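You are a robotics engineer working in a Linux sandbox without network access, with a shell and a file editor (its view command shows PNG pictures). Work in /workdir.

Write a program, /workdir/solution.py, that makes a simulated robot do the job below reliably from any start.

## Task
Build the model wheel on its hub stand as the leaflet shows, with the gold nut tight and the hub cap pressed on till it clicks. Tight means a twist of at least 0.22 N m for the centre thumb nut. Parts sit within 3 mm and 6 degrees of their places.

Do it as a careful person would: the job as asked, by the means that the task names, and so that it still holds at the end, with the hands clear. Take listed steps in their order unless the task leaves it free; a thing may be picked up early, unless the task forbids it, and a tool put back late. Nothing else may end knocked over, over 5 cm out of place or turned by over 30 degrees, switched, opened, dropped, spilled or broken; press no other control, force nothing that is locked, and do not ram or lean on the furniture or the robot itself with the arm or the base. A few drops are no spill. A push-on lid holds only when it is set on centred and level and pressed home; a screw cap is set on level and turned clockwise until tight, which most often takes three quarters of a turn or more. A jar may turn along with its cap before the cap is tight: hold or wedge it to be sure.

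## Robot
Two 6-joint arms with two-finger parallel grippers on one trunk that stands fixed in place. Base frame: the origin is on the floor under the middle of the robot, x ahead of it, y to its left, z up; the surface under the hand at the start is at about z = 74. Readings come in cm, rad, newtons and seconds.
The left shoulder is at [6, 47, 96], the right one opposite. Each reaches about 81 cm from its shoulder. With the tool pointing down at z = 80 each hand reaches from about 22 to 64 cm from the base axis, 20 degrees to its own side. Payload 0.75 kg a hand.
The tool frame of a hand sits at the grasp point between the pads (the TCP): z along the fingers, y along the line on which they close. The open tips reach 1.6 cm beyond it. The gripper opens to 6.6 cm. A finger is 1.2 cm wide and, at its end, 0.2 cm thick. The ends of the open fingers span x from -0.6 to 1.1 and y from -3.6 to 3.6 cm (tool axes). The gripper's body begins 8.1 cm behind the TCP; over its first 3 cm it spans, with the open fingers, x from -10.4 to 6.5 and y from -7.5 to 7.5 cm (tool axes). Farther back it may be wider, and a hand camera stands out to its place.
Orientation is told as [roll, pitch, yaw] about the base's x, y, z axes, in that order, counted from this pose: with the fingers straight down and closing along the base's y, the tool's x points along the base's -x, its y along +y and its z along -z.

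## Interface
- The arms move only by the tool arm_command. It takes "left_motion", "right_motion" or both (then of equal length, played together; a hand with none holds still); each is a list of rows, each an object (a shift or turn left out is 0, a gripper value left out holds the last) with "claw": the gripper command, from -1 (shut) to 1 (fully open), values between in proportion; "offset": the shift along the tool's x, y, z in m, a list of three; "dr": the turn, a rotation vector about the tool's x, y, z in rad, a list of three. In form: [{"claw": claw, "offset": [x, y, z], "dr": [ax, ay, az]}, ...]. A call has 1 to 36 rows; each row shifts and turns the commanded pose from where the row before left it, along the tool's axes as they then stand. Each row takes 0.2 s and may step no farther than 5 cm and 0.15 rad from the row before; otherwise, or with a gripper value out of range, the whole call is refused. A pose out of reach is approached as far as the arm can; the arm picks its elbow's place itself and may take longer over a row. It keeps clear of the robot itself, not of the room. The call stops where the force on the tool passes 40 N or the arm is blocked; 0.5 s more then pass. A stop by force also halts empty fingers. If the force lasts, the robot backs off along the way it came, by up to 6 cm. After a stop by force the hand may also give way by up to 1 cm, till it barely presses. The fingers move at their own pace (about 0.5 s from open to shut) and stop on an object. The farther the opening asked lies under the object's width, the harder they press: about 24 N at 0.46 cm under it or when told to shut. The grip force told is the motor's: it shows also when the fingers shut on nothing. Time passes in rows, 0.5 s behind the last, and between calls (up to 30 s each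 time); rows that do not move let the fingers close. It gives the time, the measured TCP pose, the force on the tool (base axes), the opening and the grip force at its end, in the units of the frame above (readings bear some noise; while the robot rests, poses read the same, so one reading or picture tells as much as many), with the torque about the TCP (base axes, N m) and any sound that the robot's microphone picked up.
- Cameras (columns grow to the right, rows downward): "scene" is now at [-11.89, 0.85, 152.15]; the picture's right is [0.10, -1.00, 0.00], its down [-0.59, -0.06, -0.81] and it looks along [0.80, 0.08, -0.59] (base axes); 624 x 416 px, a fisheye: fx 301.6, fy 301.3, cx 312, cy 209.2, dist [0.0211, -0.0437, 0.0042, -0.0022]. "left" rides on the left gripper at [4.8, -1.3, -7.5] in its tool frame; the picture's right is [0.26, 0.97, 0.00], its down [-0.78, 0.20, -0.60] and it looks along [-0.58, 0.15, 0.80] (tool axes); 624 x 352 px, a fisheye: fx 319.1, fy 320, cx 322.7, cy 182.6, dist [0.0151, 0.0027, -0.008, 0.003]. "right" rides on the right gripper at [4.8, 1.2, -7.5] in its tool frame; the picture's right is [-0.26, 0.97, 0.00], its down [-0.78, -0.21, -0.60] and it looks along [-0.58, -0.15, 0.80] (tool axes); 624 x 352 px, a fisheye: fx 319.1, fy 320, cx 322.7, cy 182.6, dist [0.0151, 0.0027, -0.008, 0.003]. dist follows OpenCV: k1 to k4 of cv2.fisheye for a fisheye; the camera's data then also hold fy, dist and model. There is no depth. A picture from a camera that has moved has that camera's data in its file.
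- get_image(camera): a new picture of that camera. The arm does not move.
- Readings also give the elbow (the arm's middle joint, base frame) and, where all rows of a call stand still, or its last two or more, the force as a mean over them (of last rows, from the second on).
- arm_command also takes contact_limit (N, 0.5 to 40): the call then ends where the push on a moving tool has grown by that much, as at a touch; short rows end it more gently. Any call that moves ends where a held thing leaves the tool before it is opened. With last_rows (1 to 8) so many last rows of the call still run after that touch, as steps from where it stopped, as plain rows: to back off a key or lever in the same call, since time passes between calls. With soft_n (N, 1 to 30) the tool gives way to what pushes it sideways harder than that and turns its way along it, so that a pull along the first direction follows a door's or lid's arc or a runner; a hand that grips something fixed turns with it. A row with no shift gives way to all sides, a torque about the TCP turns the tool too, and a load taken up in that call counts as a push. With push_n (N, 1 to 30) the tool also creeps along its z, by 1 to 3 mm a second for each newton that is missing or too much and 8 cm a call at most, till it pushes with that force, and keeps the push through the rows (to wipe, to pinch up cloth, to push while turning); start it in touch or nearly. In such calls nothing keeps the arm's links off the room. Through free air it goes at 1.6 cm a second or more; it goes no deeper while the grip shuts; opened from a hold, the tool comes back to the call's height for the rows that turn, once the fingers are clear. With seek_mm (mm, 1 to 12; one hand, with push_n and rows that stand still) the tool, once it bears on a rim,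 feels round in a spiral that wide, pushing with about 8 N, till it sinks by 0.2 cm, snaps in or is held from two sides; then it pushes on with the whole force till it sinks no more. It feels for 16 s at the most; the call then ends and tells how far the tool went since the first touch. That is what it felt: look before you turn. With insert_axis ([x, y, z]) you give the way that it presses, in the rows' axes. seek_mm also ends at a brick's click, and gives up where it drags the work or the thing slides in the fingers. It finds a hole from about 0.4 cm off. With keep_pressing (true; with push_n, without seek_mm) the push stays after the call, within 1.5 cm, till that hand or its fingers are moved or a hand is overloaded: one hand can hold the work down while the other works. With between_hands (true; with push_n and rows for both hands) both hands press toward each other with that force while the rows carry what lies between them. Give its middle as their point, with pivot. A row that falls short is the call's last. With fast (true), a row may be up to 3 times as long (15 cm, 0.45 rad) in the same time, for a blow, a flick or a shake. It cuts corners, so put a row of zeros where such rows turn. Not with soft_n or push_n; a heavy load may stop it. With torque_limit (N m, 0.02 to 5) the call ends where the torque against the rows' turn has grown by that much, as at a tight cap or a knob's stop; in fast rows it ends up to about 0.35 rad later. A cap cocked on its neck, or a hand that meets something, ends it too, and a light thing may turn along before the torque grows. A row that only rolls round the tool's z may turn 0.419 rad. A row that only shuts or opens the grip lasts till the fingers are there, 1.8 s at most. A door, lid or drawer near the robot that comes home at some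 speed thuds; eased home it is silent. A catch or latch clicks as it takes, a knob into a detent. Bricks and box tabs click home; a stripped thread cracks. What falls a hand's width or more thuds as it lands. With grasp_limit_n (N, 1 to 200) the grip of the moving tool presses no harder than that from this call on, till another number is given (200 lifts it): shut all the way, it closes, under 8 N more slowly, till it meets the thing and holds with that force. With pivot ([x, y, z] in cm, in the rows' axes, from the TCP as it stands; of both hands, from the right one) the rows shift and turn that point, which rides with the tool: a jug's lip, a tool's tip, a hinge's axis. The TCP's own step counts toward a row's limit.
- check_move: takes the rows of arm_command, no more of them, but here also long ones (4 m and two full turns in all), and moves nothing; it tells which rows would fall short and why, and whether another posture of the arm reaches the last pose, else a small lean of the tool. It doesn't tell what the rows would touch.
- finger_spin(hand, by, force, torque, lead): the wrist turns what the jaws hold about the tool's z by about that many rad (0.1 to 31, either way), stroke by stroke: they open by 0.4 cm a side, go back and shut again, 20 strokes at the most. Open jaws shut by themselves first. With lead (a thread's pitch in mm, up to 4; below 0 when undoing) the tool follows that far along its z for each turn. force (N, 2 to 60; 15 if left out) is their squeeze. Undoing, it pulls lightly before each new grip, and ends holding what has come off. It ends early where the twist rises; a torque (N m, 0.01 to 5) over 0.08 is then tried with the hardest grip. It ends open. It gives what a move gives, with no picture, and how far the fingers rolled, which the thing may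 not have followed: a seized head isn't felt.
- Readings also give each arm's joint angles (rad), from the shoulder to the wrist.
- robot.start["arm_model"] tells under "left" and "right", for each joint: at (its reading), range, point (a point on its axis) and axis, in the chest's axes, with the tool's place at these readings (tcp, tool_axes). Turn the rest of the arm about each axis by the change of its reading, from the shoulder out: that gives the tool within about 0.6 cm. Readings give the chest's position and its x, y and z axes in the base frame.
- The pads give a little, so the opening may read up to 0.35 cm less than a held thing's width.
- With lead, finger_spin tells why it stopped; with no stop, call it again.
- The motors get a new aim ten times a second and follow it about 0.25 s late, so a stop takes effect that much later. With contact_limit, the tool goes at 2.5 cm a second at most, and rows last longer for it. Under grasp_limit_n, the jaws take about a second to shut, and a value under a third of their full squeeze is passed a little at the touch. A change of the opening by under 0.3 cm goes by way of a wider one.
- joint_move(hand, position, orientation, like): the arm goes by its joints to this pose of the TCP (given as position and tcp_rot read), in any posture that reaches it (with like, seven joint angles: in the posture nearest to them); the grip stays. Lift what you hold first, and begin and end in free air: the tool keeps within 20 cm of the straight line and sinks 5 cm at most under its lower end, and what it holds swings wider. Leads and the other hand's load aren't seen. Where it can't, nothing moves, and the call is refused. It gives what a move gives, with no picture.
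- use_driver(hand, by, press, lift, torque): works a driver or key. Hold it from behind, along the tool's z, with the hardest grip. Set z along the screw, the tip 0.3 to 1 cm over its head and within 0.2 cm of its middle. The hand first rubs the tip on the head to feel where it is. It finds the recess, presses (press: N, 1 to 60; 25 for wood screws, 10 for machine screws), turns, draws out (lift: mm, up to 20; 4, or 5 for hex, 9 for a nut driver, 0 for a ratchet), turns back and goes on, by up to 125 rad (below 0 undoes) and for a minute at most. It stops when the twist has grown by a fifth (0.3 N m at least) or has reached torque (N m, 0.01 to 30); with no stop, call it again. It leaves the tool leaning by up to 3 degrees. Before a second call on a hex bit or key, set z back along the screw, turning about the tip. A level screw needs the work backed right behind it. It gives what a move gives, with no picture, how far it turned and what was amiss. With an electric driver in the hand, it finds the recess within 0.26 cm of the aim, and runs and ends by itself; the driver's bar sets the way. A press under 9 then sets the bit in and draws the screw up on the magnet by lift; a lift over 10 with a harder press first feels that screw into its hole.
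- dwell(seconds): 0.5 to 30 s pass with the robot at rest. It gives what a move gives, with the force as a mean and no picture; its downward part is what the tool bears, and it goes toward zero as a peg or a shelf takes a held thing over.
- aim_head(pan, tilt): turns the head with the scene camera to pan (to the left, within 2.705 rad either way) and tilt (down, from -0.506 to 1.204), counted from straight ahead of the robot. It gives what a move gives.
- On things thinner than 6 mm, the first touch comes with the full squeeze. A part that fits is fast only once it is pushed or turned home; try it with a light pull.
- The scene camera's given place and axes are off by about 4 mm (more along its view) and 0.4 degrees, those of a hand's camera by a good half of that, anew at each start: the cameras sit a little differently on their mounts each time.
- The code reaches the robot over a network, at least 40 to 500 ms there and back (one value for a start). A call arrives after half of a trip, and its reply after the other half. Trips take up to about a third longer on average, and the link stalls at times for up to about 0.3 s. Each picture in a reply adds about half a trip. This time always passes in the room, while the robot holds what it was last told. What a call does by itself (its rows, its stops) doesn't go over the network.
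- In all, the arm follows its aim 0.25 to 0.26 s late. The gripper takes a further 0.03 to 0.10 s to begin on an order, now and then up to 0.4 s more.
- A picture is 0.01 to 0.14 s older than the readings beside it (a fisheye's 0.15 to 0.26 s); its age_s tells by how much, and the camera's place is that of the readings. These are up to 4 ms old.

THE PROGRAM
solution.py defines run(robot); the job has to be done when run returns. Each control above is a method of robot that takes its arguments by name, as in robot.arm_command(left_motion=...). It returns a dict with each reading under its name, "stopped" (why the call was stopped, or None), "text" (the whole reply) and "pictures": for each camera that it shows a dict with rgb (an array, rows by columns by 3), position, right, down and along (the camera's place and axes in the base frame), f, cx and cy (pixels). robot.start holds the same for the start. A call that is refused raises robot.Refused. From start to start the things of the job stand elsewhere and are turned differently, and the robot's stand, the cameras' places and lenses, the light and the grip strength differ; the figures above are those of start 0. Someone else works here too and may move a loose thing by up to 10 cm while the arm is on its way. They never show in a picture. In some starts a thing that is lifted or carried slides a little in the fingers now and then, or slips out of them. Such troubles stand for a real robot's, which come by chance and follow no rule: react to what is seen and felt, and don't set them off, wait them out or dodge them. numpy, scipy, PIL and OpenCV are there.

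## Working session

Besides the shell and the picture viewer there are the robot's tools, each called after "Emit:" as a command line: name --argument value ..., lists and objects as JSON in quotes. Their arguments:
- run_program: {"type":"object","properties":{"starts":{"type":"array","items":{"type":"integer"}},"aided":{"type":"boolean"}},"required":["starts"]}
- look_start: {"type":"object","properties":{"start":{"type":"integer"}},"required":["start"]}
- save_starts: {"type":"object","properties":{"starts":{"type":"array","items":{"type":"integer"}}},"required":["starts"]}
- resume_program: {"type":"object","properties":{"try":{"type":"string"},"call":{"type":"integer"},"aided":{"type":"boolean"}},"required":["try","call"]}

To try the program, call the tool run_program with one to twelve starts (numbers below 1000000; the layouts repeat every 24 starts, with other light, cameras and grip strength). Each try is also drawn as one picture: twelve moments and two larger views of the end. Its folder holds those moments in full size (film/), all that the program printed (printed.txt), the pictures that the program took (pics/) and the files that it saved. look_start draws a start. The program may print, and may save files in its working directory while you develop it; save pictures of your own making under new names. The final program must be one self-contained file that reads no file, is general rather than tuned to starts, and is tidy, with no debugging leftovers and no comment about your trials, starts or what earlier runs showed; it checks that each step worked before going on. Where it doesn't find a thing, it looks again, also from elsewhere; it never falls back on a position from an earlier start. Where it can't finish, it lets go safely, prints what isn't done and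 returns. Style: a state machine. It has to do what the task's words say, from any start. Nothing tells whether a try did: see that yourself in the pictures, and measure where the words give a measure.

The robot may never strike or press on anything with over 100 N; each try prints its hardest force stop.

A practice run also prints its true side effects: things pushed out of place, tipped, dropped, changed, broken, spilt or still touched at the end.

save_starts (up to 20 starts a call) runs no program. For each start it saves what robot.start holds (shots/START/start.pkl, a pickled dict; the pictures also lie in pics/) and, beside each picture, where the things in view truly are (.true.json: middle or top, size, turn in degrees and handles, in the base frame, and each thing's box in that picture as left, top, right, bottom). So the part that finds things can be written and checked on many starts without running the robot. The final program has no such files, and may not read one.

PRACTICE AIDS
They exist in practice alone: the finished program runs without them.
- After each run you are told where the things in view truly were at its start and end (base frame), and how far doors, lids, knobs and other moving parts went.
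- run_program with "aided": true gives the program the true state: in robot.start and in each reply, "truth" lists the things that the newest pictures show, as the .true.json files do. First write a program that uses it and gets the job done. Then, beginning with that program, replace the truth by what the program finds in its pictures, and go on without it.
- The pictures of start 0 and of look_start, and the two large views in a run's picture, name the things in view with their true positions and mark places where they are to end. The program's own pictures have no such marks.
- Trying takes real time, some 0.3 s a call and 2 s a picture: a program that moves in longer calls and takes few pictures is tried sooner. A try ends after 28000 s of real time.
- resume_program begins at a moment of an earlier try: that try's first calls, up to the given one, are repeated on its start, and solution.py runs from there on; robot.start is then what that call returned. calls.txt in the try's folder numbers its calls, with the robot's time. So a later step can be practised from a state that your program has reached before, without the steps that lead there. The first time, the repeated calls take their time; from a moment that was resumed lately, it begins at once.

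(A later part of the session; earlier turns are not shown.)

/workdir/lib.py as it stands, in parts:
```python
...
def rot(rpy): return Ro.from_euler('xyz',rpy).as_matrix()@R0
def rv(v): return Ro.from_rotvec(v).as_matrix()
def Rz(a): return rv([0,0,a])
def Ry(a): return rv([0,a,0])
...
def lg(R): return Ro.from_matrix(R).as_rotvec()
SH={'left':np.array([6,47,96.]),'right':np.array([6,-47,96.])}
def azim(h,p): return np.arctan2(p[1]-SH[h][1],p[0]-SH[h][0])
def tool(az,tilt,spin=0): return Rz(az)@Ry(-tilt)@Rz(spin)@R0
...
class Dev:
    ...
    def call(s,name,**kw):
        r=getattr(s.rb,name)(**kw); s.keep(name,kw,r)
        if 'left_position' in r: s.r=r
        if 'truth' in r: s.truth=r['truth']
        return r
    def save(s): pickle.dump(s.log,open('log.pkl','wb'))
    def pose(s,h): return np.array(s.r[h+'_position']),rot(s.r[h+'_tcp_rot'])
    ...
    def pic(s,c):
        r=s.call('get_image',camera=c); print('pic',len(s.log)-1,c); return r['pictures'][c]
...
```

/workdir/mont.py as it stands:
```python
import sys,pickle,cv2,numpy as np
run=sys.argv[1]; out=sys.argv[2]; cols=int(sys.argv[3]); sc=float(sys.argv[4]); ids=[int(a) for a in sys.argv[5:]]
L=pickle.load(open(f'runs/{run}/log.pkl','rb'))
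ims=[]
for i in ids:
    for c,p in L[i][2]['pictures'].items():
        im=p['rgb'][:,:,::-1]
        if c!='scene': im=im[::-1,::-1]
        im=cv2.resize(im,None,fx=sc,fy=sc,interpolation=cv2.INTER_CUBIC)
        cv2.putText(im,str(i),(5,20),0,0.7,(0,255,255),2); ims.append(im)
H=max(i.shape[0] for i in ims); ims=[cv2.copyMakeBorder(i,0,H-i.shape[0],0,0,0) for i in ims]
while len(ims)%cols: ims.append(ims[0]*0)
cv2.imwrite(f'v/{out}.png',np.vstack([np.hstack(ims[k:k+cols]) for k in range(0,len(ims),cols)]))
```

View /workdir/v/a.png

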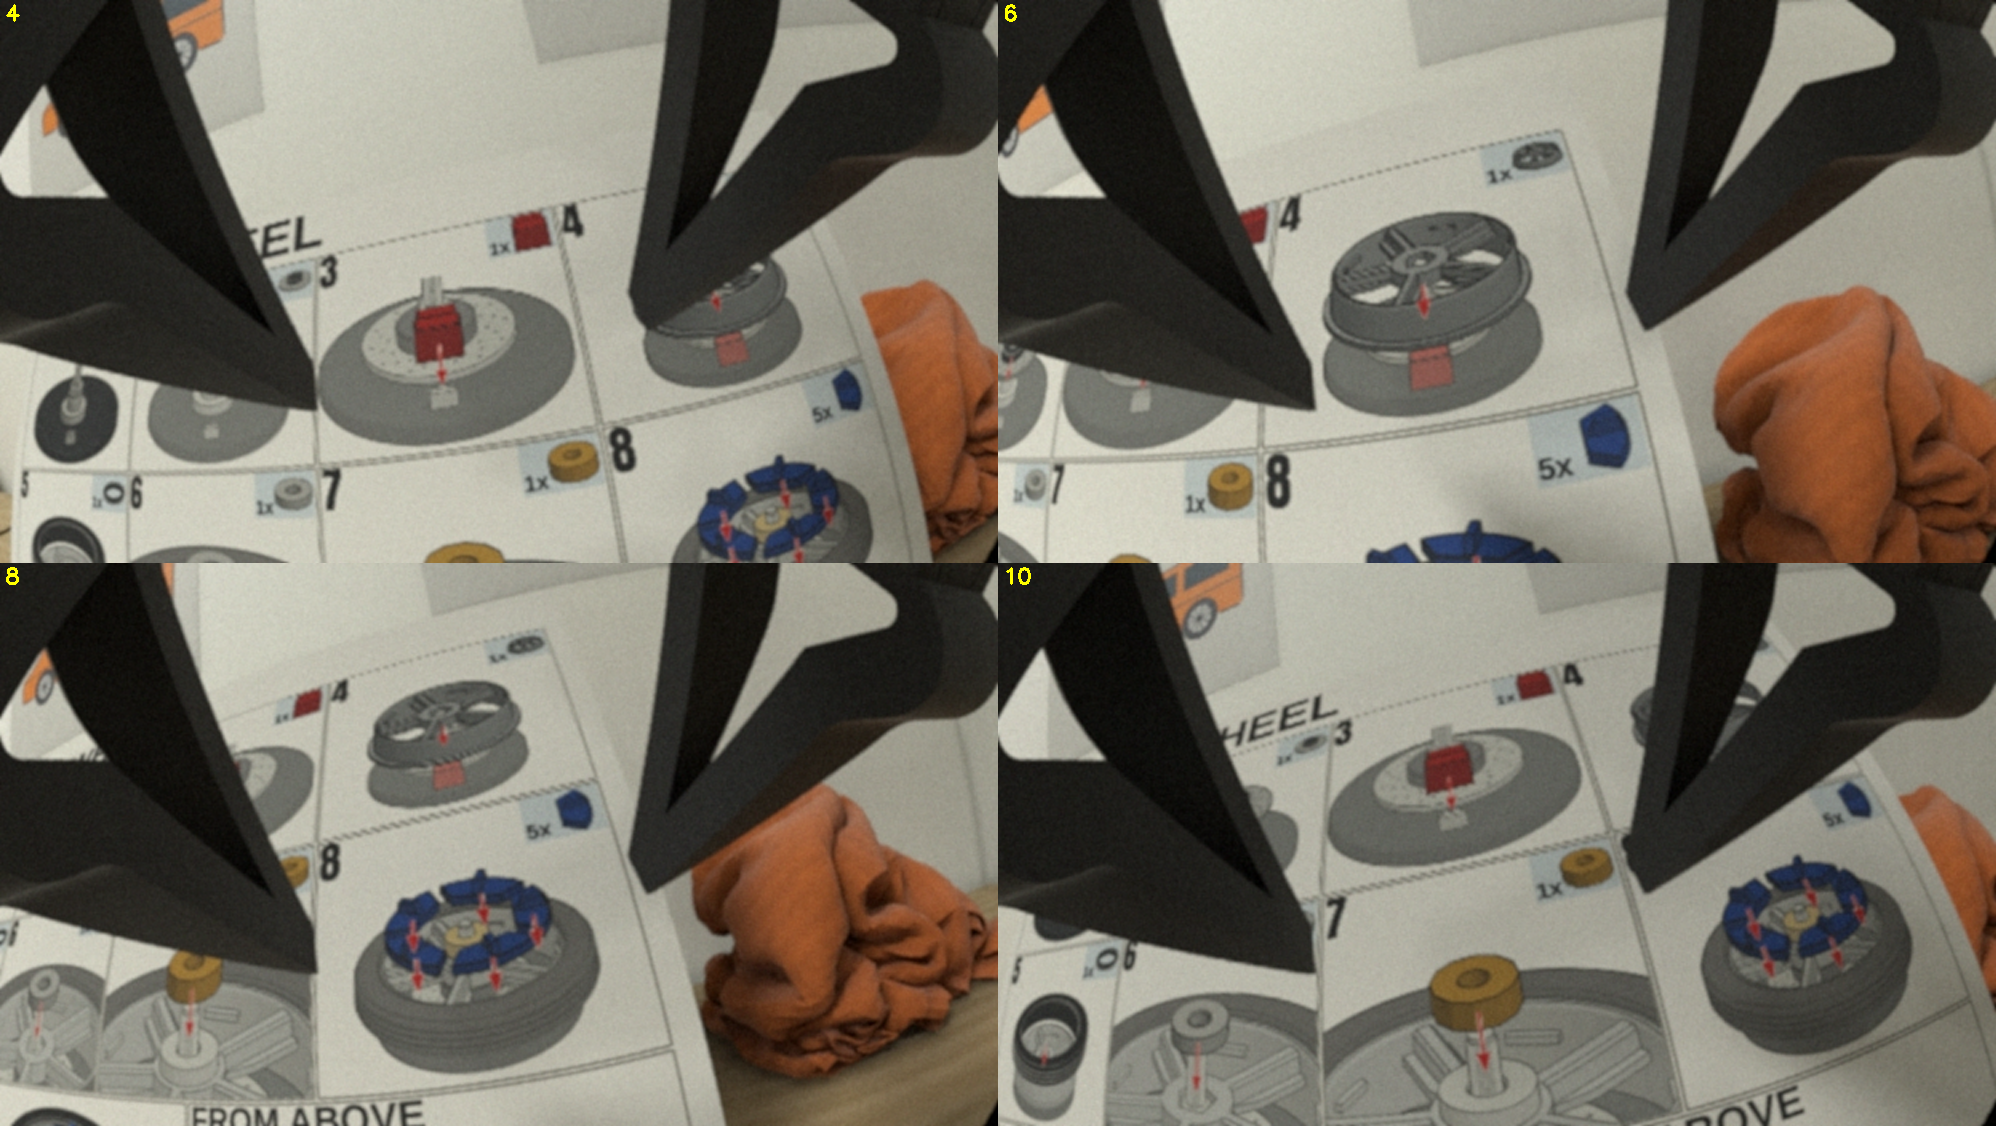

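View /workdir/v/b.png

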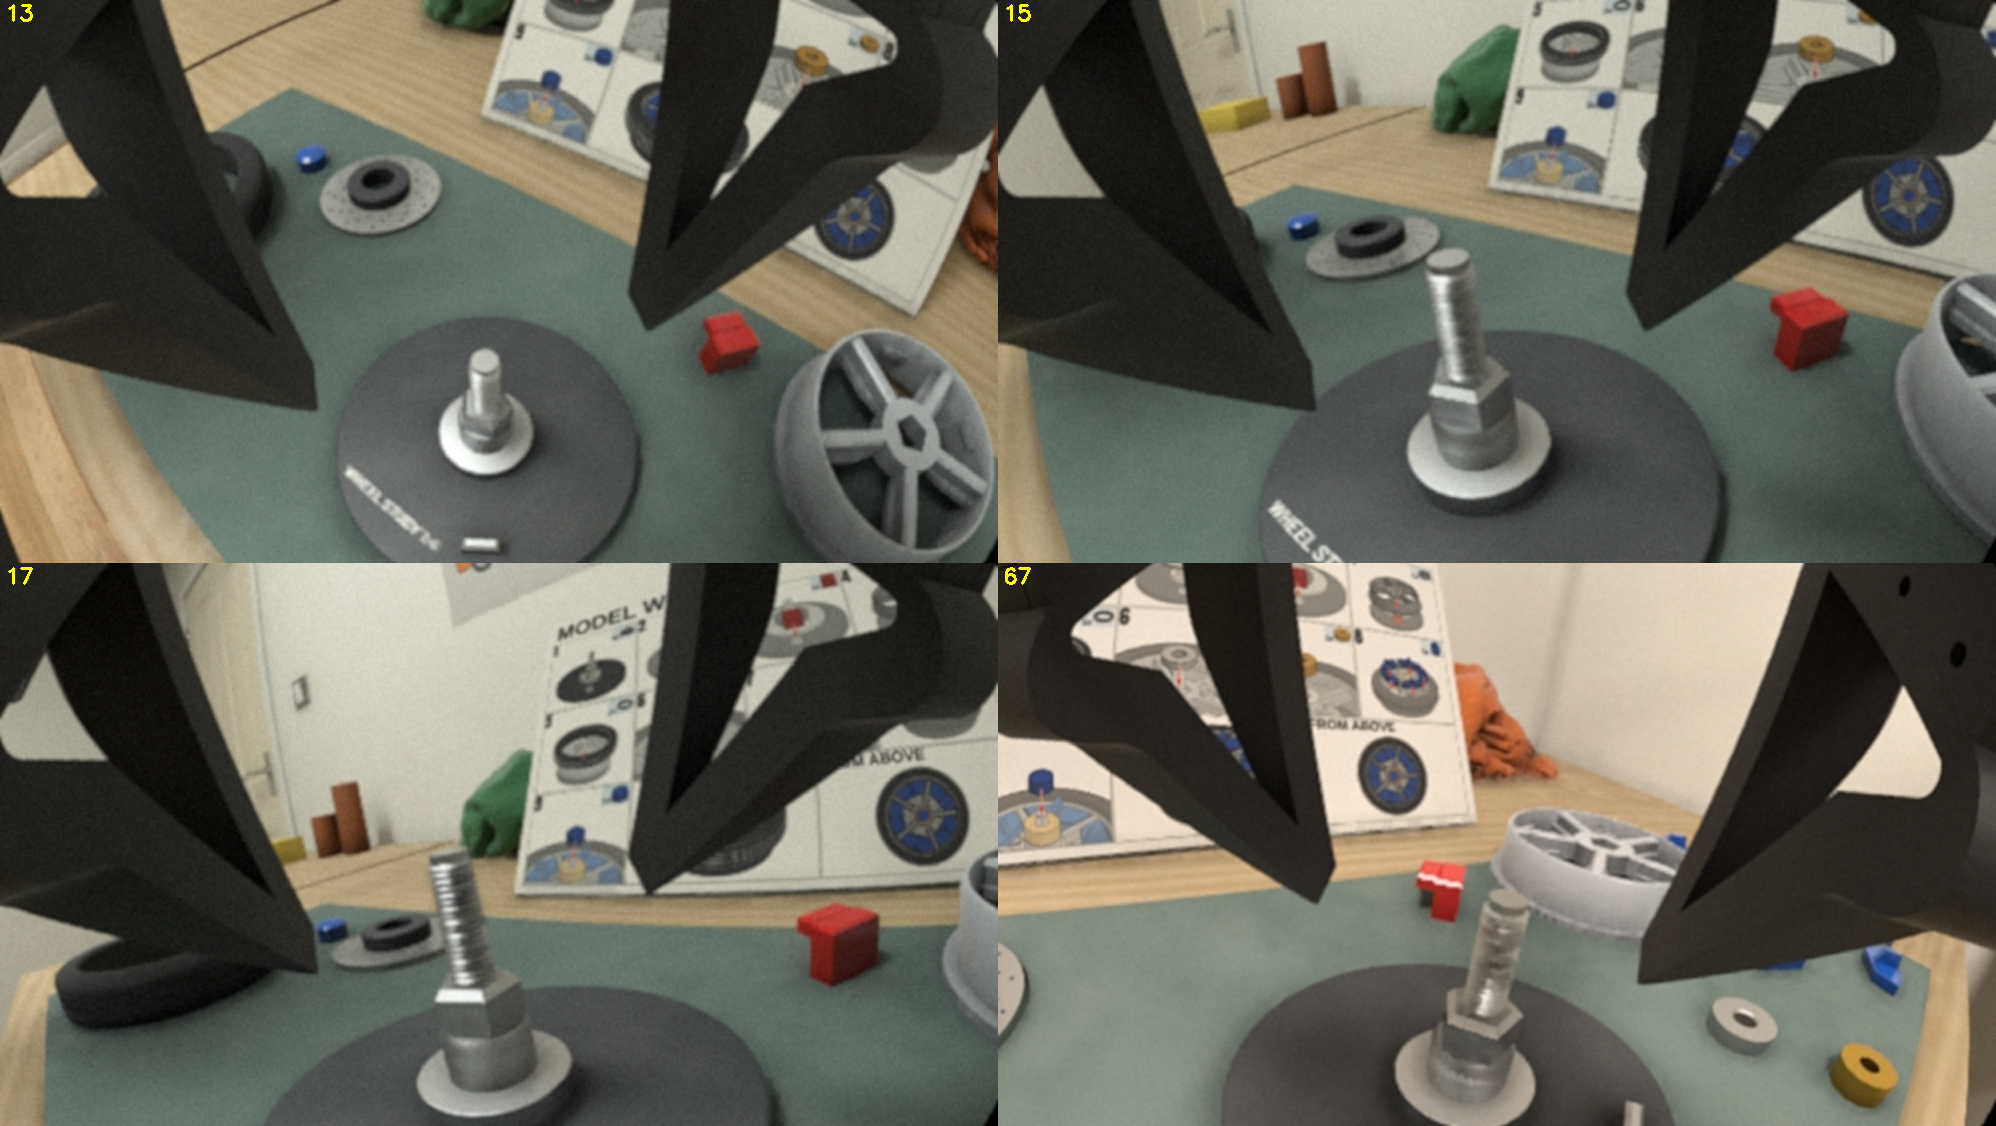

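View /workdir/v/c.png

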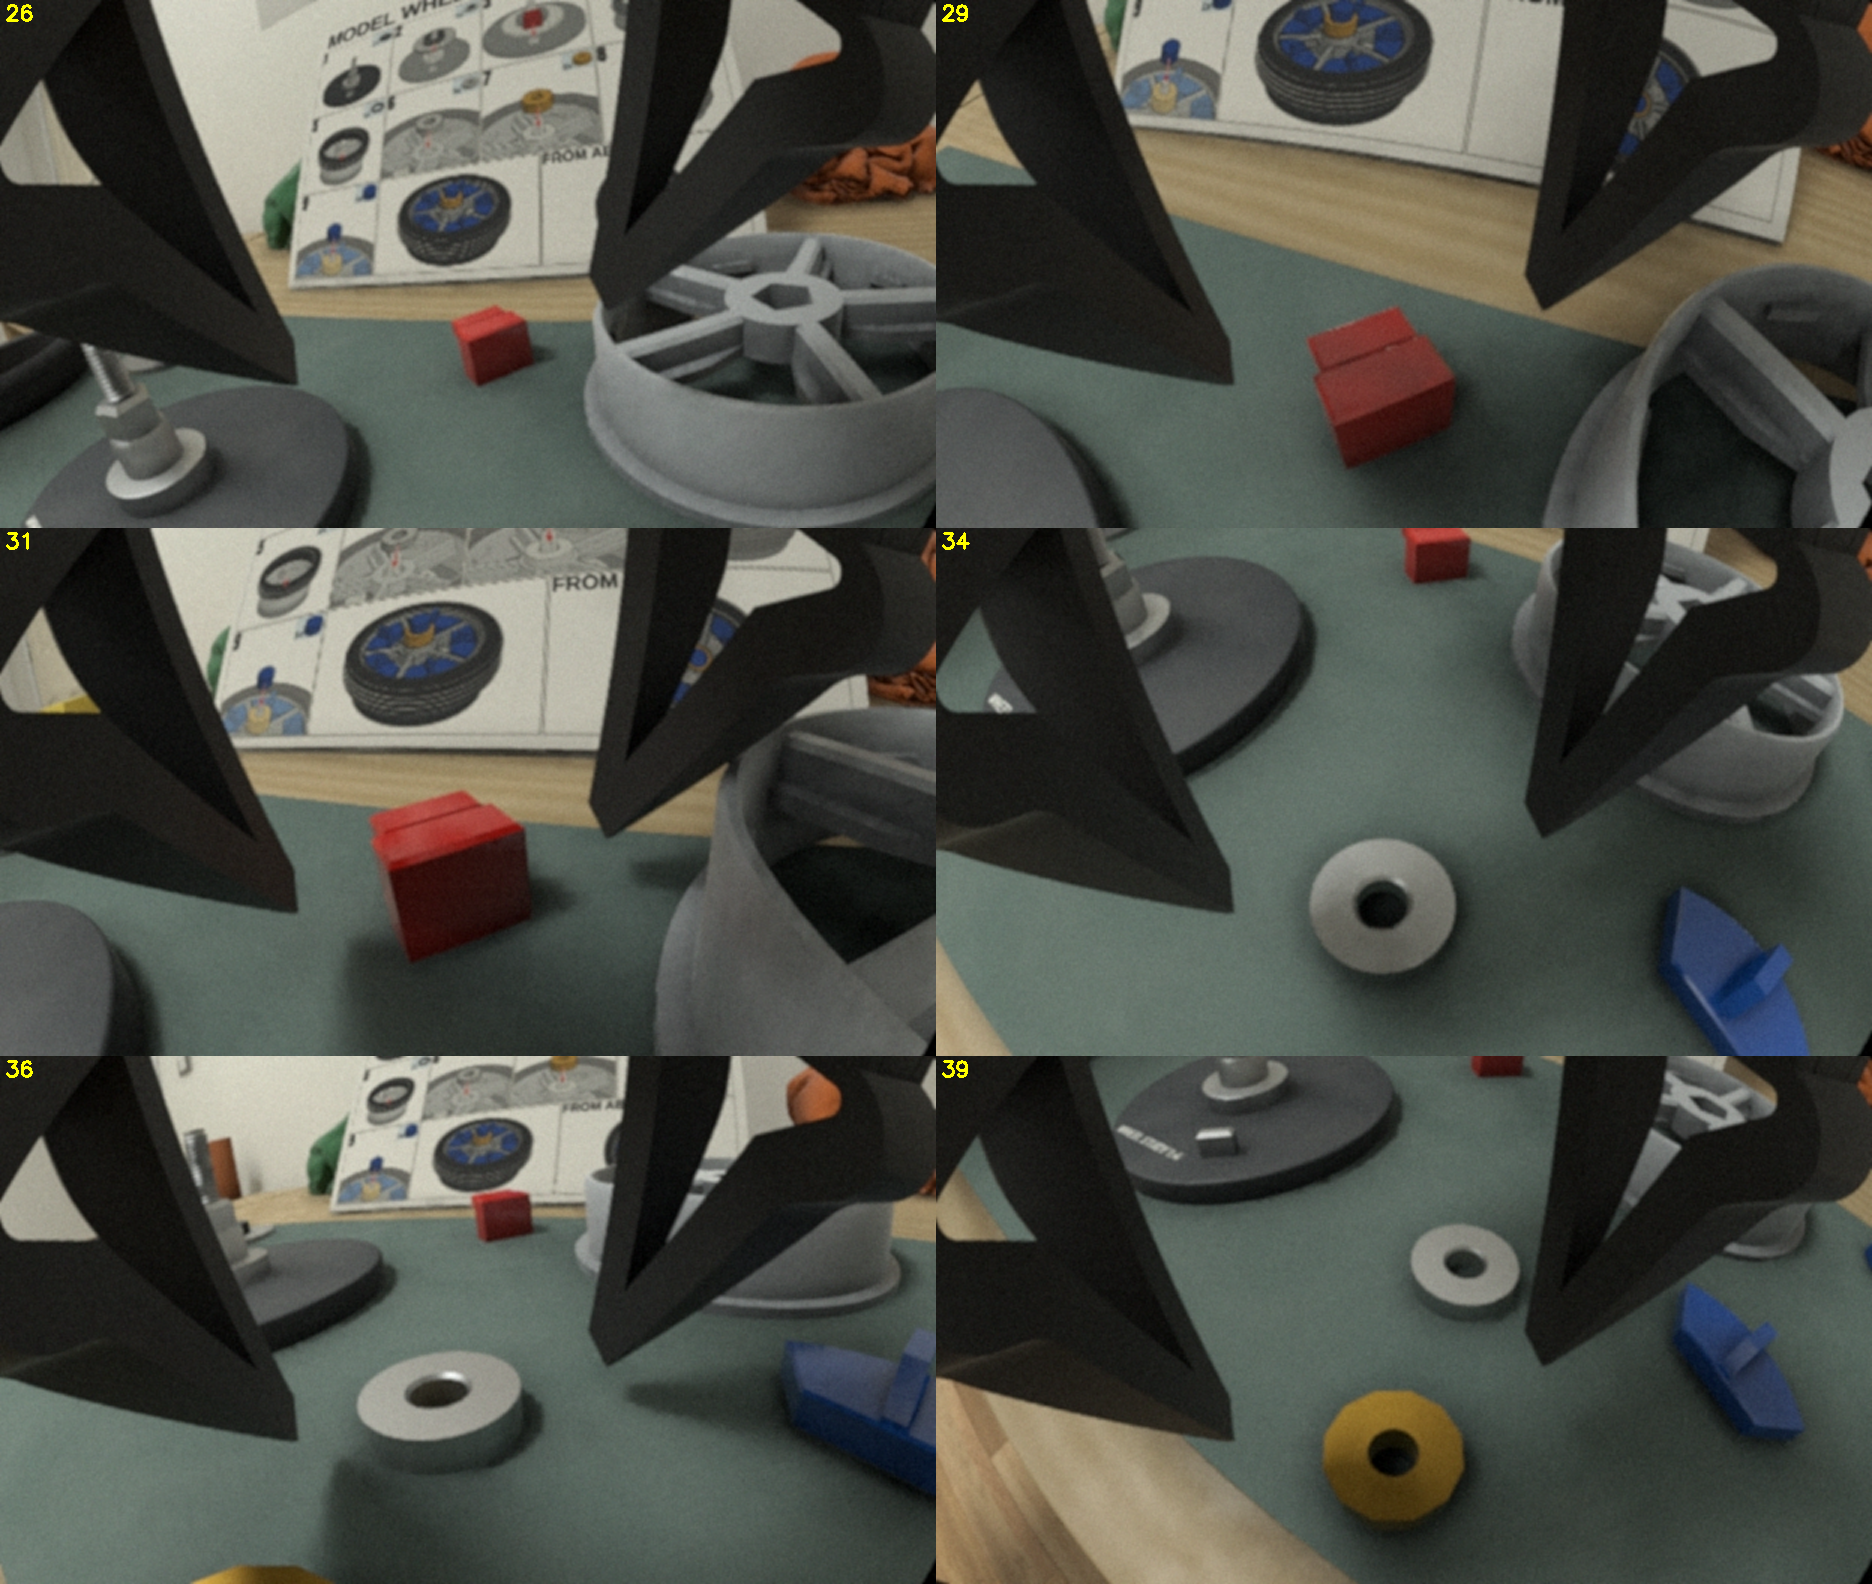

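```bash
cd /workdir; python3 mont.py 005_start8 a 3 1.0 41 44 46 48 52 54 57 59 62 64 22 24
```

```text
(no output)
```

View /workdir/v/a.png

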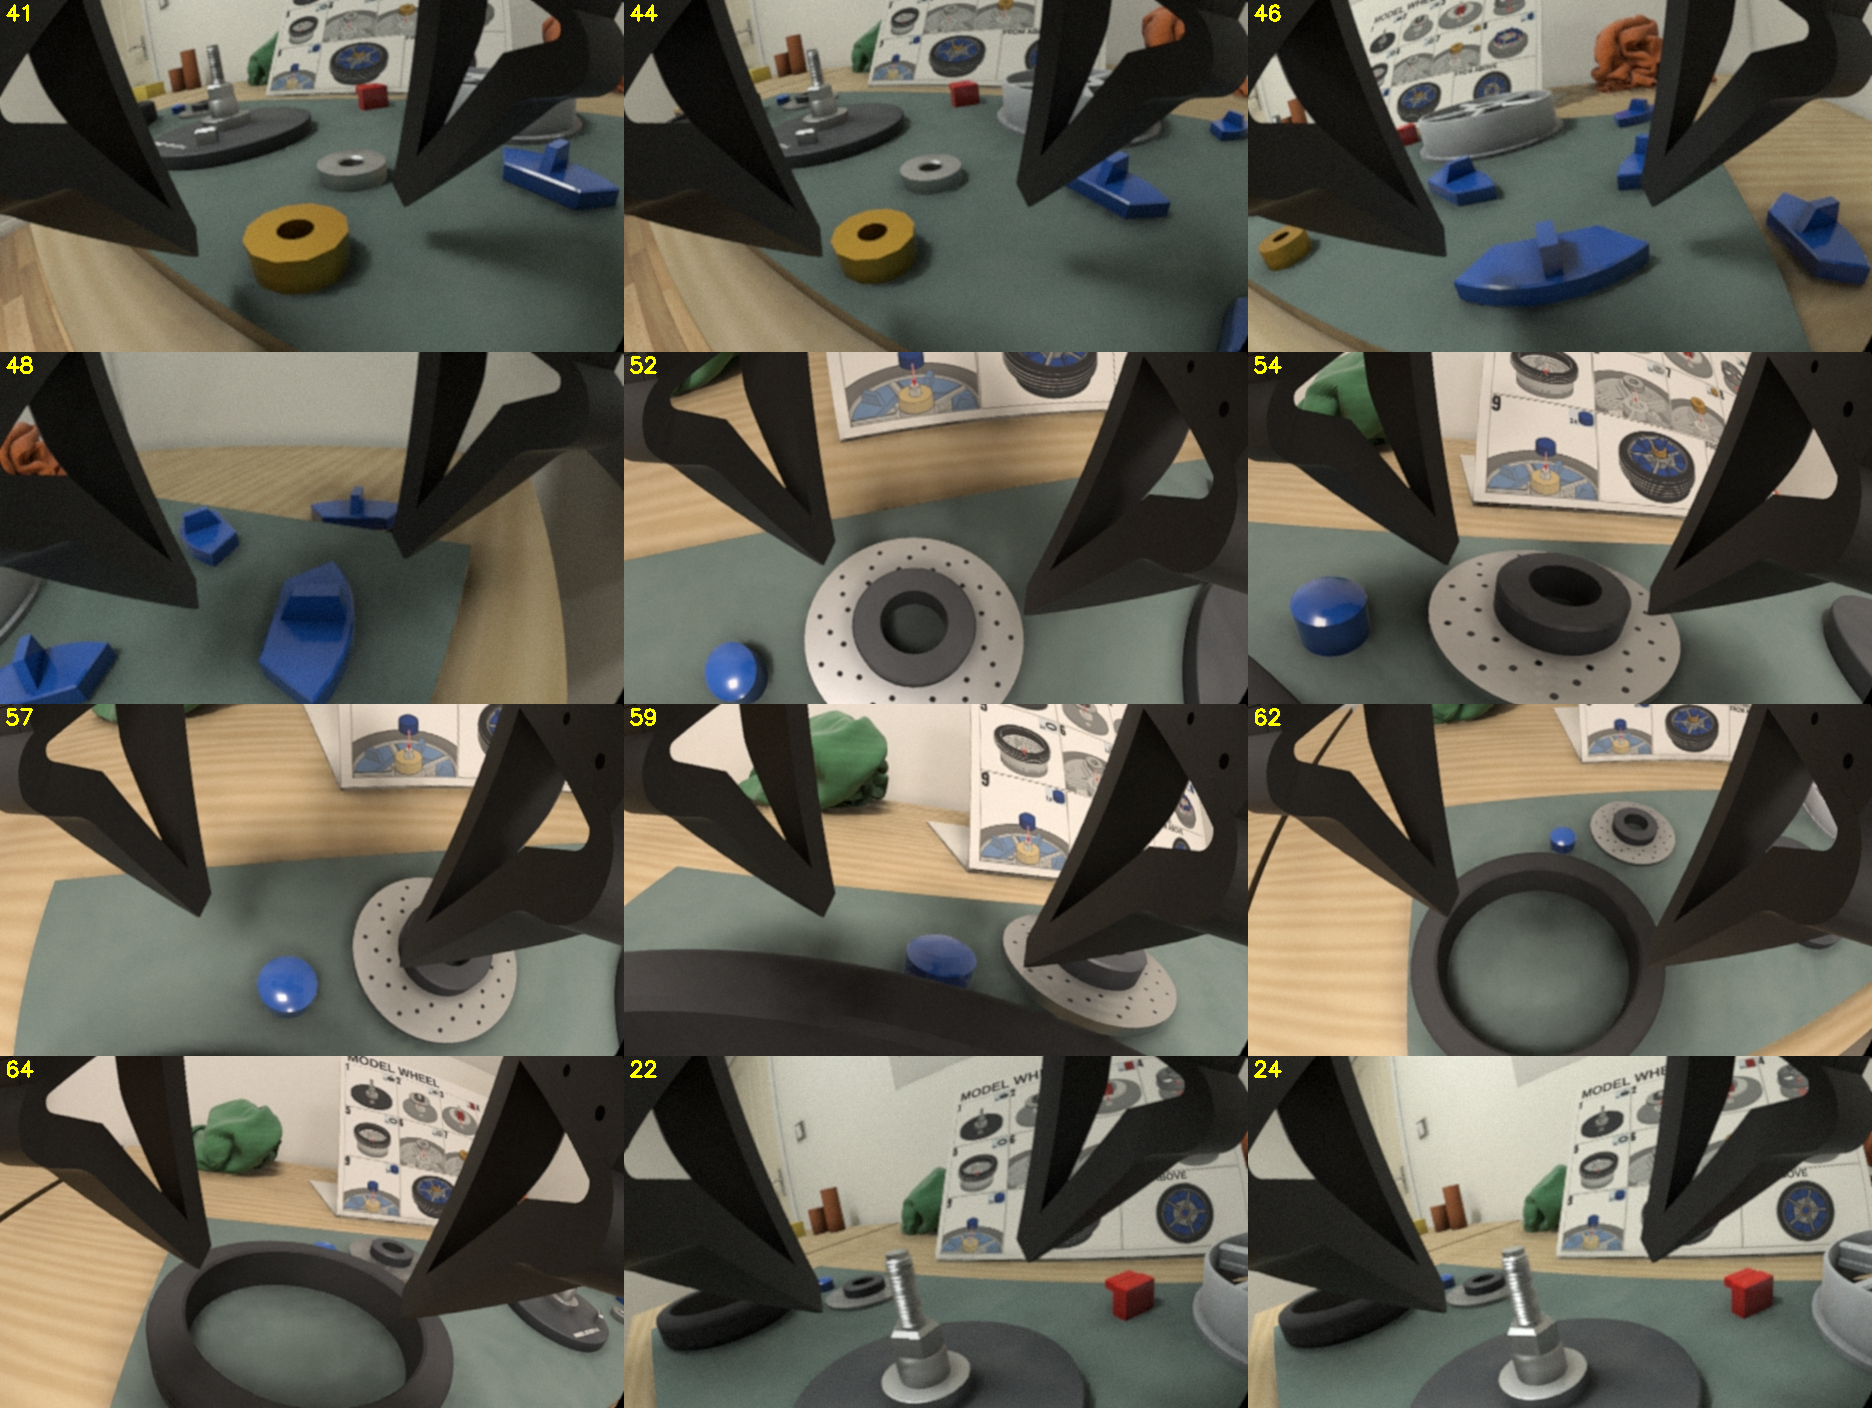

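```bash
cd /workdir; cat >> lib.py <<'EOF'

UP,FORE,HAND,KINK=30.59,30.0,19.97,0.1962
SG={'left':-1,'right':1}
def fk(h,q):
    s=SG[h]; A=Rz(s*q[0]); 
    el=SH[h]+A@Ry(q[1]+KINK)@[0,0,UP]; B=A@Ry(q[1]+q[2]); w=el+B@[0,0,FORE]
    R=B@Rz(s*q[3])@Ry(q[4])@Rz(s*q[5]); return w+HAND*R[:,2],R
def ik(h,p,R,near=None):
    s=SG[h]; w=np.array(p)-HAND*R[:,2]-SH[h]; az=np.arctan2(w[1],w[0]); r=np.hypot(w[0],w[1]); D=np.hypot(r,w[2])
    c=(D*D-UP*UP-FORE*FORE)/(2*UP*FORE)
    if c>1: return None
    b=np.arccos(c); a=np.arctan2(r,w[2])-np.arctan2(FORE*np.sin(b),UP+FORE*np.cos(b))
    M=(Rz(az)@Ry(a+b)).T@R
    q=np.array([s*az,a-KINK,b+KINK,s*np.arctan2(M[1,2],M[0,2]),np.arccos(np.clip(M[2,2],-1,1)),s*np.arctan2(M[2,1],-M[2,0])])
    return q
def jq(r,h): q=r[h+'_joint angles']; return np.array(q[:2]+q[3:])
class Arm:
    """keeps the commanded pose"""
    def __init__(s,d,h): s.d=d; s.h=h; s.p,s.R=d.pose(h)
    def send(s,poses,claw=None,hold=0,**kw):
        rows=[]
        for p,R in poses:
            rows.append({'offset':list(s.R.T@(p-s.p)/100),'dr':list(lg(s.R.T@R))}); s.p,s.R=np.array(p,float),R
        rows+=[{} for _ in range(hold)]
        if claw is not None: rows[0]['claw']=claw
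        for i in range(0,len(rows),36):
            r=s.d.call('arm_command',**{s.h+'_motion':rows[i:i+36]},**kw)
            s.d.log[-1][1]['cmd']=(s.h,s.p,s.R)
            if 'reach' in r['text'] or r['stopped']: print('!!',r['stopped'],[l for l in r['text'].split('\n') if 'reach' in l])
        return r
    def jmove(s,p,R,claw=None,hold=1,**kw):
        a=ik(s.h,s.p,s.R); b=ik(s.h,p,R)
        assert b is not None,('reach',p)
        n=1
        while True:
            P=[fk(s.h,a+(b-a)*i/n) for i in range(n+1)]
            if all(np.linalg.norm(x[0]-y[0])<4.5 and np.linalg.norm(lg(x[1].T@y[1]))<0.14 for x,y in zip(P,P[1:])): break
            n+=1
        return s.send(P[1:],claw,hold,**kw)
    def line(s,p,R=None,step=3,claw=None,hold=1,**kw):
        R=s.R if R is None else R; p=np.array(p,float); v=lg(s.R.T@R)
        n=int(max(1,np.ceil(np.linalg.norm(p-s.p)/step),np.ceil(np.linalg.norm(v)/0.12)))
        return s.send([(s.p+(p-s.p)*i/n,s.R@rv(v*i/n)) for i in range(1,n+1)],claw,hold,**kw)
    def show(s,tag=''):
        p,R=s.d.pose(s.h); qc=ik(s.h,s.p,s.R); q=ik(s.h,p,R)
        print(tag,s.h,np.round(s.p,2),'err',np.round(p-s.p,2),'dq mrad',np.round(1000*(q-qc)).astype(int) if q is not None else None,'F',s.d.r[s.h+'_force'],s.d.r[s.h+'_wrist_torque'],'w',s.d.r[s.h+'_width'],s.d.r['time_s'])
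EOF
cat > solution.py <<'EOF'
import sys; sys.path.insert(0,'/workdir')
from lib import *
def run(robot):
    d=Dev(robot)
    try: main(d)
    finally: d.save()
def main(d):
    T={t['name']:np.array(t['centre']) for t in d.truth}
    A={h:Arm(d,h) for h in SH}
    def look(h,target,tilt,dist,daz=0,spin=0,lift=0):
        az=azim(h,target)+daz
        R=tool(az,tilt,spin)
        cam=np.array([4.8,-1.3 if h=='left' else 1.2,-7.5]); dr=np.array([-0.33,0.1 if h=='left' else -0.1,0.94])
        p=np.array(target)-R@(cam+dist*dr)
        q=ik(h,p,R)
        if q is None or q[4]<0.2 or abs(q[5])>2.9: print('skip',target,tilt,daz,spin,q); return
        if lift: A[h].line(A[h].p+[0,0,lift]); A[h].jmove(p+[0,0,lift],R) if ik(h,p+[0,0,lift],R) is not None else None
        A[h].jmove(p,R,hold=2); A[h].show('look'); d.pic(h)
    A['left'].jmove(np.array([30,30,100.]),tool(-0.5,0))
    a=A['right']
    a.jmove(np.array([40,-8,92.]),tool(0.85,0.15)); a.show()
    # friction: joint steps
    q0=ik('right',a.p,a.R)
    for j in range(6):
        for dq in (0.01,0.02,0.04,0.03,0.02,0.01,0,-0.01,-0.02,0):
            q=q0.copy(); q[j]+=dq; a.send([fk('right',q)],hold=1); a.show('j%d %.2f'%(j,dq))
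    s=T['hub stand']
    for tl,ds,da,sp in [(0.1,22,0,0),(0.1,22,0,0.8),(0.1,22,0,-0.8),(0.1,22,0,1.6),(0.1,22,0,-1.6),(0.15,20,0,2.6),(0.1,22,0,0),(0.3,19,0,0),(0.4,19,0.7,0),(0.4,19,-0.7,0),(0.55,17,0,0),(0.3,28,0,0),(0.1,16,0,0)]:
        look('right',s,tl,ds,da,sp)
    a.line(a.p+[-2,-2,6])
    s=T['wheel rim']+[0,0,1]
    for tl,ds,da,sp in [(0,22,0,0),(0,15,0,0),(0,15,0,1.3),(0,15,0,-1.3),(0.3,16,0,0),(0.4,16,0.8,0),(0.4,16,-0.8,0),(0.1,15,0,2.6)]:
        look('right',s,tl,ds,da,sp)
    a.line(a.p+[0,0,4])
    s=T['brake caliper']
    for tl,ds,da,sp in [(0.25,14,0,0),(0.25,14,0,1.3),(0.25,14,0,-1.3),(0.25,14,0,2.6),(0.25,14,0,-2.6)]:
        look('right',s,tl,ds,da,sp)
    a.line(a.p+[0,0,4])
    s=np.array([42.3,-36.1,76.2])
    for tl,ds,da,sp in [(-0.15,12,0,0),(0,12,0,1.3),(0,12,0,2.6),(0,12,0,-1.3),(0,12,0,-2.6),(0.2,12,0,0)]:
        look('right',s,tl,ds,da,sp)
    a.line(a.p+[0,0,10])
    for c in (0.3,-0.3,-0.8,-1,1):
        a.send([],hold=3,claw=c); a.show(); d.pic('right')
EOF
python3 -c "
from lib import *
L=pickle.load(open('runs/005_start8/log.pkl','rb'))
for i in (0,12,14,27,38,51,53):
  for h in SH:
    r=L[i][2]; p,R=fk(h,jq(r,h)); print(np.round(p-r[h+'_position'],2),np.round(lg(R@rot(r[h+'_tcp_rot']).T),3),np.round(ik(h,r[h+'_position'],rot(r[h+'_tcp_rot']))-jq(r,h),3))
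"
```

```text
[-0.03 -0.02  0.  ] [ 0.     0.003 -0.001] [ 0.    -0.001  0.002 -0.002 -0.002  0.001]
[-0.04  0.03 -0.  ] [-0.001  0.002  0.002] [-0.001 -0.001  0.002 -0.    -0.003  0.001]
[ 0.03  0.02 -0.01] [ 0.    -0.001  0.   ] [ 0.001 -0.     0.     0.001  0.001  0.   ]
[ 0.02  0.01 -0.  ] [-0.001  0.001  0.   ] [ 0.    -0.002  0.003 -0.    -0.003  0.001]
[ 0.03 -0.   -0.01] [-0.     0.001  0.001] [ 0.001 -0.001  0.001 -0.    -0.     0.   ]
[0.02 0.   0.03] [ 0.001 -0.001  0.001] [ 0.     0.001 -0.001 -0.002  0.002  0.003]
[ 0.04 -0.02  0.03] [-0.001  0.    -0.   ] [ 0.001 -0.001  0.002 -0.001 -0.001  0.001]
[ 0.03 -0.03 -0.02] [-0.001  0.001  0.002] [ 0.001 -0.001  0.002 -0.001 -0.002  0.003]
[-0.01  0.02 -0.02] [ 0.001  0.001 -0.   ] [ 0.    -0.001 -0.     0.    -0.001  0.   ]
[0.02 0.03 0.  ] [-0.    -0.001  0.001] [-0.001 -0.001  0.001  0.002  0.    -0.   ]
[0.01 0.02 0.  ] [0.001 0.002 0.   ] [ 0.001 -0.002  0.003 -0.    -0.004  0.   ]
[ 0.01 -0.02  0.03] [ 0.     0.001 -0.001] [ 1.000e-03  0.000e+00  1.000e-03 -3.142e+00  2.519e+00  3.142e+00]
[ 0.04  0.02 -0.  ] [0.001 0.    0.   ] [ 0.001 -0.001  0.001  0.003 -0.001 -0.002]
[-0.04 -0.   -0.01] [0.    0.001 0.001] [-0.000e+00  1.000e-03 -1.000e-03 -3.142e+00  2.520e+00  3.143e+00]
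```

Emit:
run_program --starts '[8]' --aided true

```text
start 8: the program ran to its end; ended at 200 s after 141 calls; force stops 0; side effects: none; picture: runs/006_start8/film.png
truly, at the start (base frame, cm): brake disc middle [52.0, 19.0, 76.0], turned -90.0 degrees; brake caliper middle [54.3, -7.2, 76.4], turned -131.0 degrees; wheel rim middle [53.5, -19.5, 77.0], turned -166.0 degrees; model tyre middle [39.0, 31.0, 76.9], turned -90.0 degrees; spacer collar middle [37.8, -14.2, 75.6], turned -137.0 degrees; spoke insert middle [55.3, -35.0, 76.2], turned -129.0 degrees; spoke insert middle [40.0, -24.2, 76.2], turned -30.0 degrees; spoke insert middle [32.6, -32.4, 76.2], turned -157.0 degrees; spoke insert middle [35.7, -43.4, 75.0], turned -77.0 degrees; spoke insert middle [42.3, -36.1, 76.2], turned 62.0 degrees; centre thumb nut middle [31.0, -16.1, 75.8], turned 81.0 degrees; hub cap middle [51.3, 26.8, 76.0], turned -149.0 degrees; hub stand middle [41.5, 0.5, 79.4], turned -90.0 degrees; wheel board middle [43.5, 0.5, 74.6], turned -90.0 degrees; wheel leaflet middle [77.0, 0.4, 87.3], turned -88.0 degrees
truly, at the end (base frame, cm): brake disc middle [52.0, 19.0, 76.0], turned -90.0 degrees; brake caliper middle [54.3, -7.2, 76.4], turned -131.0 degrees; wheel rim middle [44.8, -30.6, 77.0], turned -157.0 degrees; model tyre middle [39.0, 31.0, 76.9], turned -90.0 degrees; spacer collar middle [37.8, -14.2, 75.6], turned -137.0 degrees; spoke insert middle [57.3, -36.7, 76.2], turned -103.0 degrees; spoke insert middle [34.4, -22.9, 76.2], turned -53.0 degrees; spoke insert middle [26.6, -36.4, 75.6], turned 177.0 degrees; spoke insert middle [35.9, -44.2, 75.0], turned -81.0 degrees; spoke insert middle [42.3, -42.6, 75.0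], turned 93.0 degrees; centre thumb nut middle [31.0, -16.1, 75.8], turned 81.0 degrees; hub cap middle [51.3, 26.8, 76.0], turned -149.0 degrees; hub stand middle [41.5, 0.5, 79.4], turned -90.0 degrees; wheel board middle [43.5, 0.5, 74.6], turned -90.0 degrees
133.8
pic 105 right
look right [53.23 -7.83 81.93] err [ 0.09 -0.13  0.11] dq mrad [ -3   3 -11   3  14  -4] F [-9.1, -8.0, 1.4] [0.08, 0.01, -0.02] w 6.6 139.7
pic 108 right
look right [52.97 -8.   81.85] err [ 0.18  0.   -0.25] dq mrad [ -2  18 -27   2  19   3] F [2.7, 2.5, -0.2] [0.07, 0.05, -0.05] w 6.6 142.8
pic 110 right
look right [53.48 -8.03 81.94] err [0.   0.16 0.15] dq mrad [  2   7 -19   0  17  -4] F [-7.9, -7.4, 0.9] [0.11, -0.17, 0.02] w 6.6 147.7
pic 112 right
look right [53.08 -8.31 81.82] err [-0.17 -0.13 -1.35] dq mrad [-1 27 -9  3  3 -1] F [10.8, 8.4, -2.6] [-0.15, 0.11, -0.01] w 6.6 154.4
pic 114 right
look right [53.35 -8.33 81.87] err [ 0.04  0.12 -0.38] dq mrad [  1  16 -20   1  11   0] F [-3.1, -2.6, -1.4] [0.14, -0.08, 0.0] w 6.6 163.7
pic 117 right
look right [ 43.64 -35.7   79.81] err [ 0.1   0.45 -0.45] dq mrad [  5  23 -22  12  12   3] F [7.6, 2.2, -3.5] [-0.04, 0.07, -0.06] w 6.6 169.4
pic 120 right
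look right [ 42.28 -35.26  79.98] err [ 0.19  0.14 -0.27] dq mrad [ -3  16 -16  13  10   6] F [7.6, 1.5, -1.3] [-0.05, 0.16, -0.11] w 6.6 172.5
pic 122 right
look right [ 41.49 -35.89  79.98] err [ 0.05  0.43 -0.21] dq mrad [  6  13 -14  13   9   3] F [2.6, 1.0, -2.5] [0.05, 0.07, -0.12] w 6.6 175.6
pic 124 right
look right [ 42.75 -36.81  79.98] err [-0.02  0.23  0.18] dq mrad [  1  -3  -3  13   7 -11] F [-4.4, -0.6, 1.9] [0.04, 0.08, 0.0] w 6.6 182.2
pic 126 right
look right [ 41.74 -36.72  79.98] err [ 0.32  0.35 -0.1 ] dq mrad [  2  13 -19  12   9 -20] F [4.0, 2.1, -1.6] [-0.04, -0.16, 0.1] w 6.6 185.3
pic 128 right
look right [ 42.37 -36.08  80.07] err [ 0.22  0.16 -0.2 ] dq mrad [ -4  14 -16  26  10 -25] F [5.5, 2.0, -3.1] [-0.06, 0.1, 0.06] w 6.59 190.2
pic 130 right
 right [ 42.37 -36.08  90.07] err [-0.14  0.05 -0.58] dq mrad [ -3  16   0  15   2 -13] F [1.9, -0.9, -3.7] [0.04, -0.03, -0.03] w 4.3 193.3
pic 133 right
 right [ 42.37 -36.08  90.07] err [-0.11  0.05 -0.49] dq mrad [ -4  14  -1  15   3 -14] F [-0.3, 0.1, -3.5] [0.08, -0.18, -0.04] w 2.3 194.8
pic 135 right
 right [ 42.37 -36.08  90.07] err [-0.09  0.06 -0.45] dq mrad [ -3  14  -3  13   4 -12] F [2.9, 0.8, -4.0] [0.07, -0.12, -0.02] w 0.6 196.3
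pic 137 right
 right [ 42.37 -36.08  90.07] err [-0.06  0.07 -0.46] dq mrad [ -3  14  -2  13   2 -11] F [3.4, 0.5, -2.1] [0.02, 0.05, -0.03] w 0.0 197.6
pic 139 right
 right [ 42.37 -36.08  90.07] err [-0.05  0.07 -0.43] dq mrad [ -3  13  -3  13   3 -11] F [2.8, -0.1, -2.8] [0.02, 0.04, -0.05] w 6.6 199.4
pic 141 right
```

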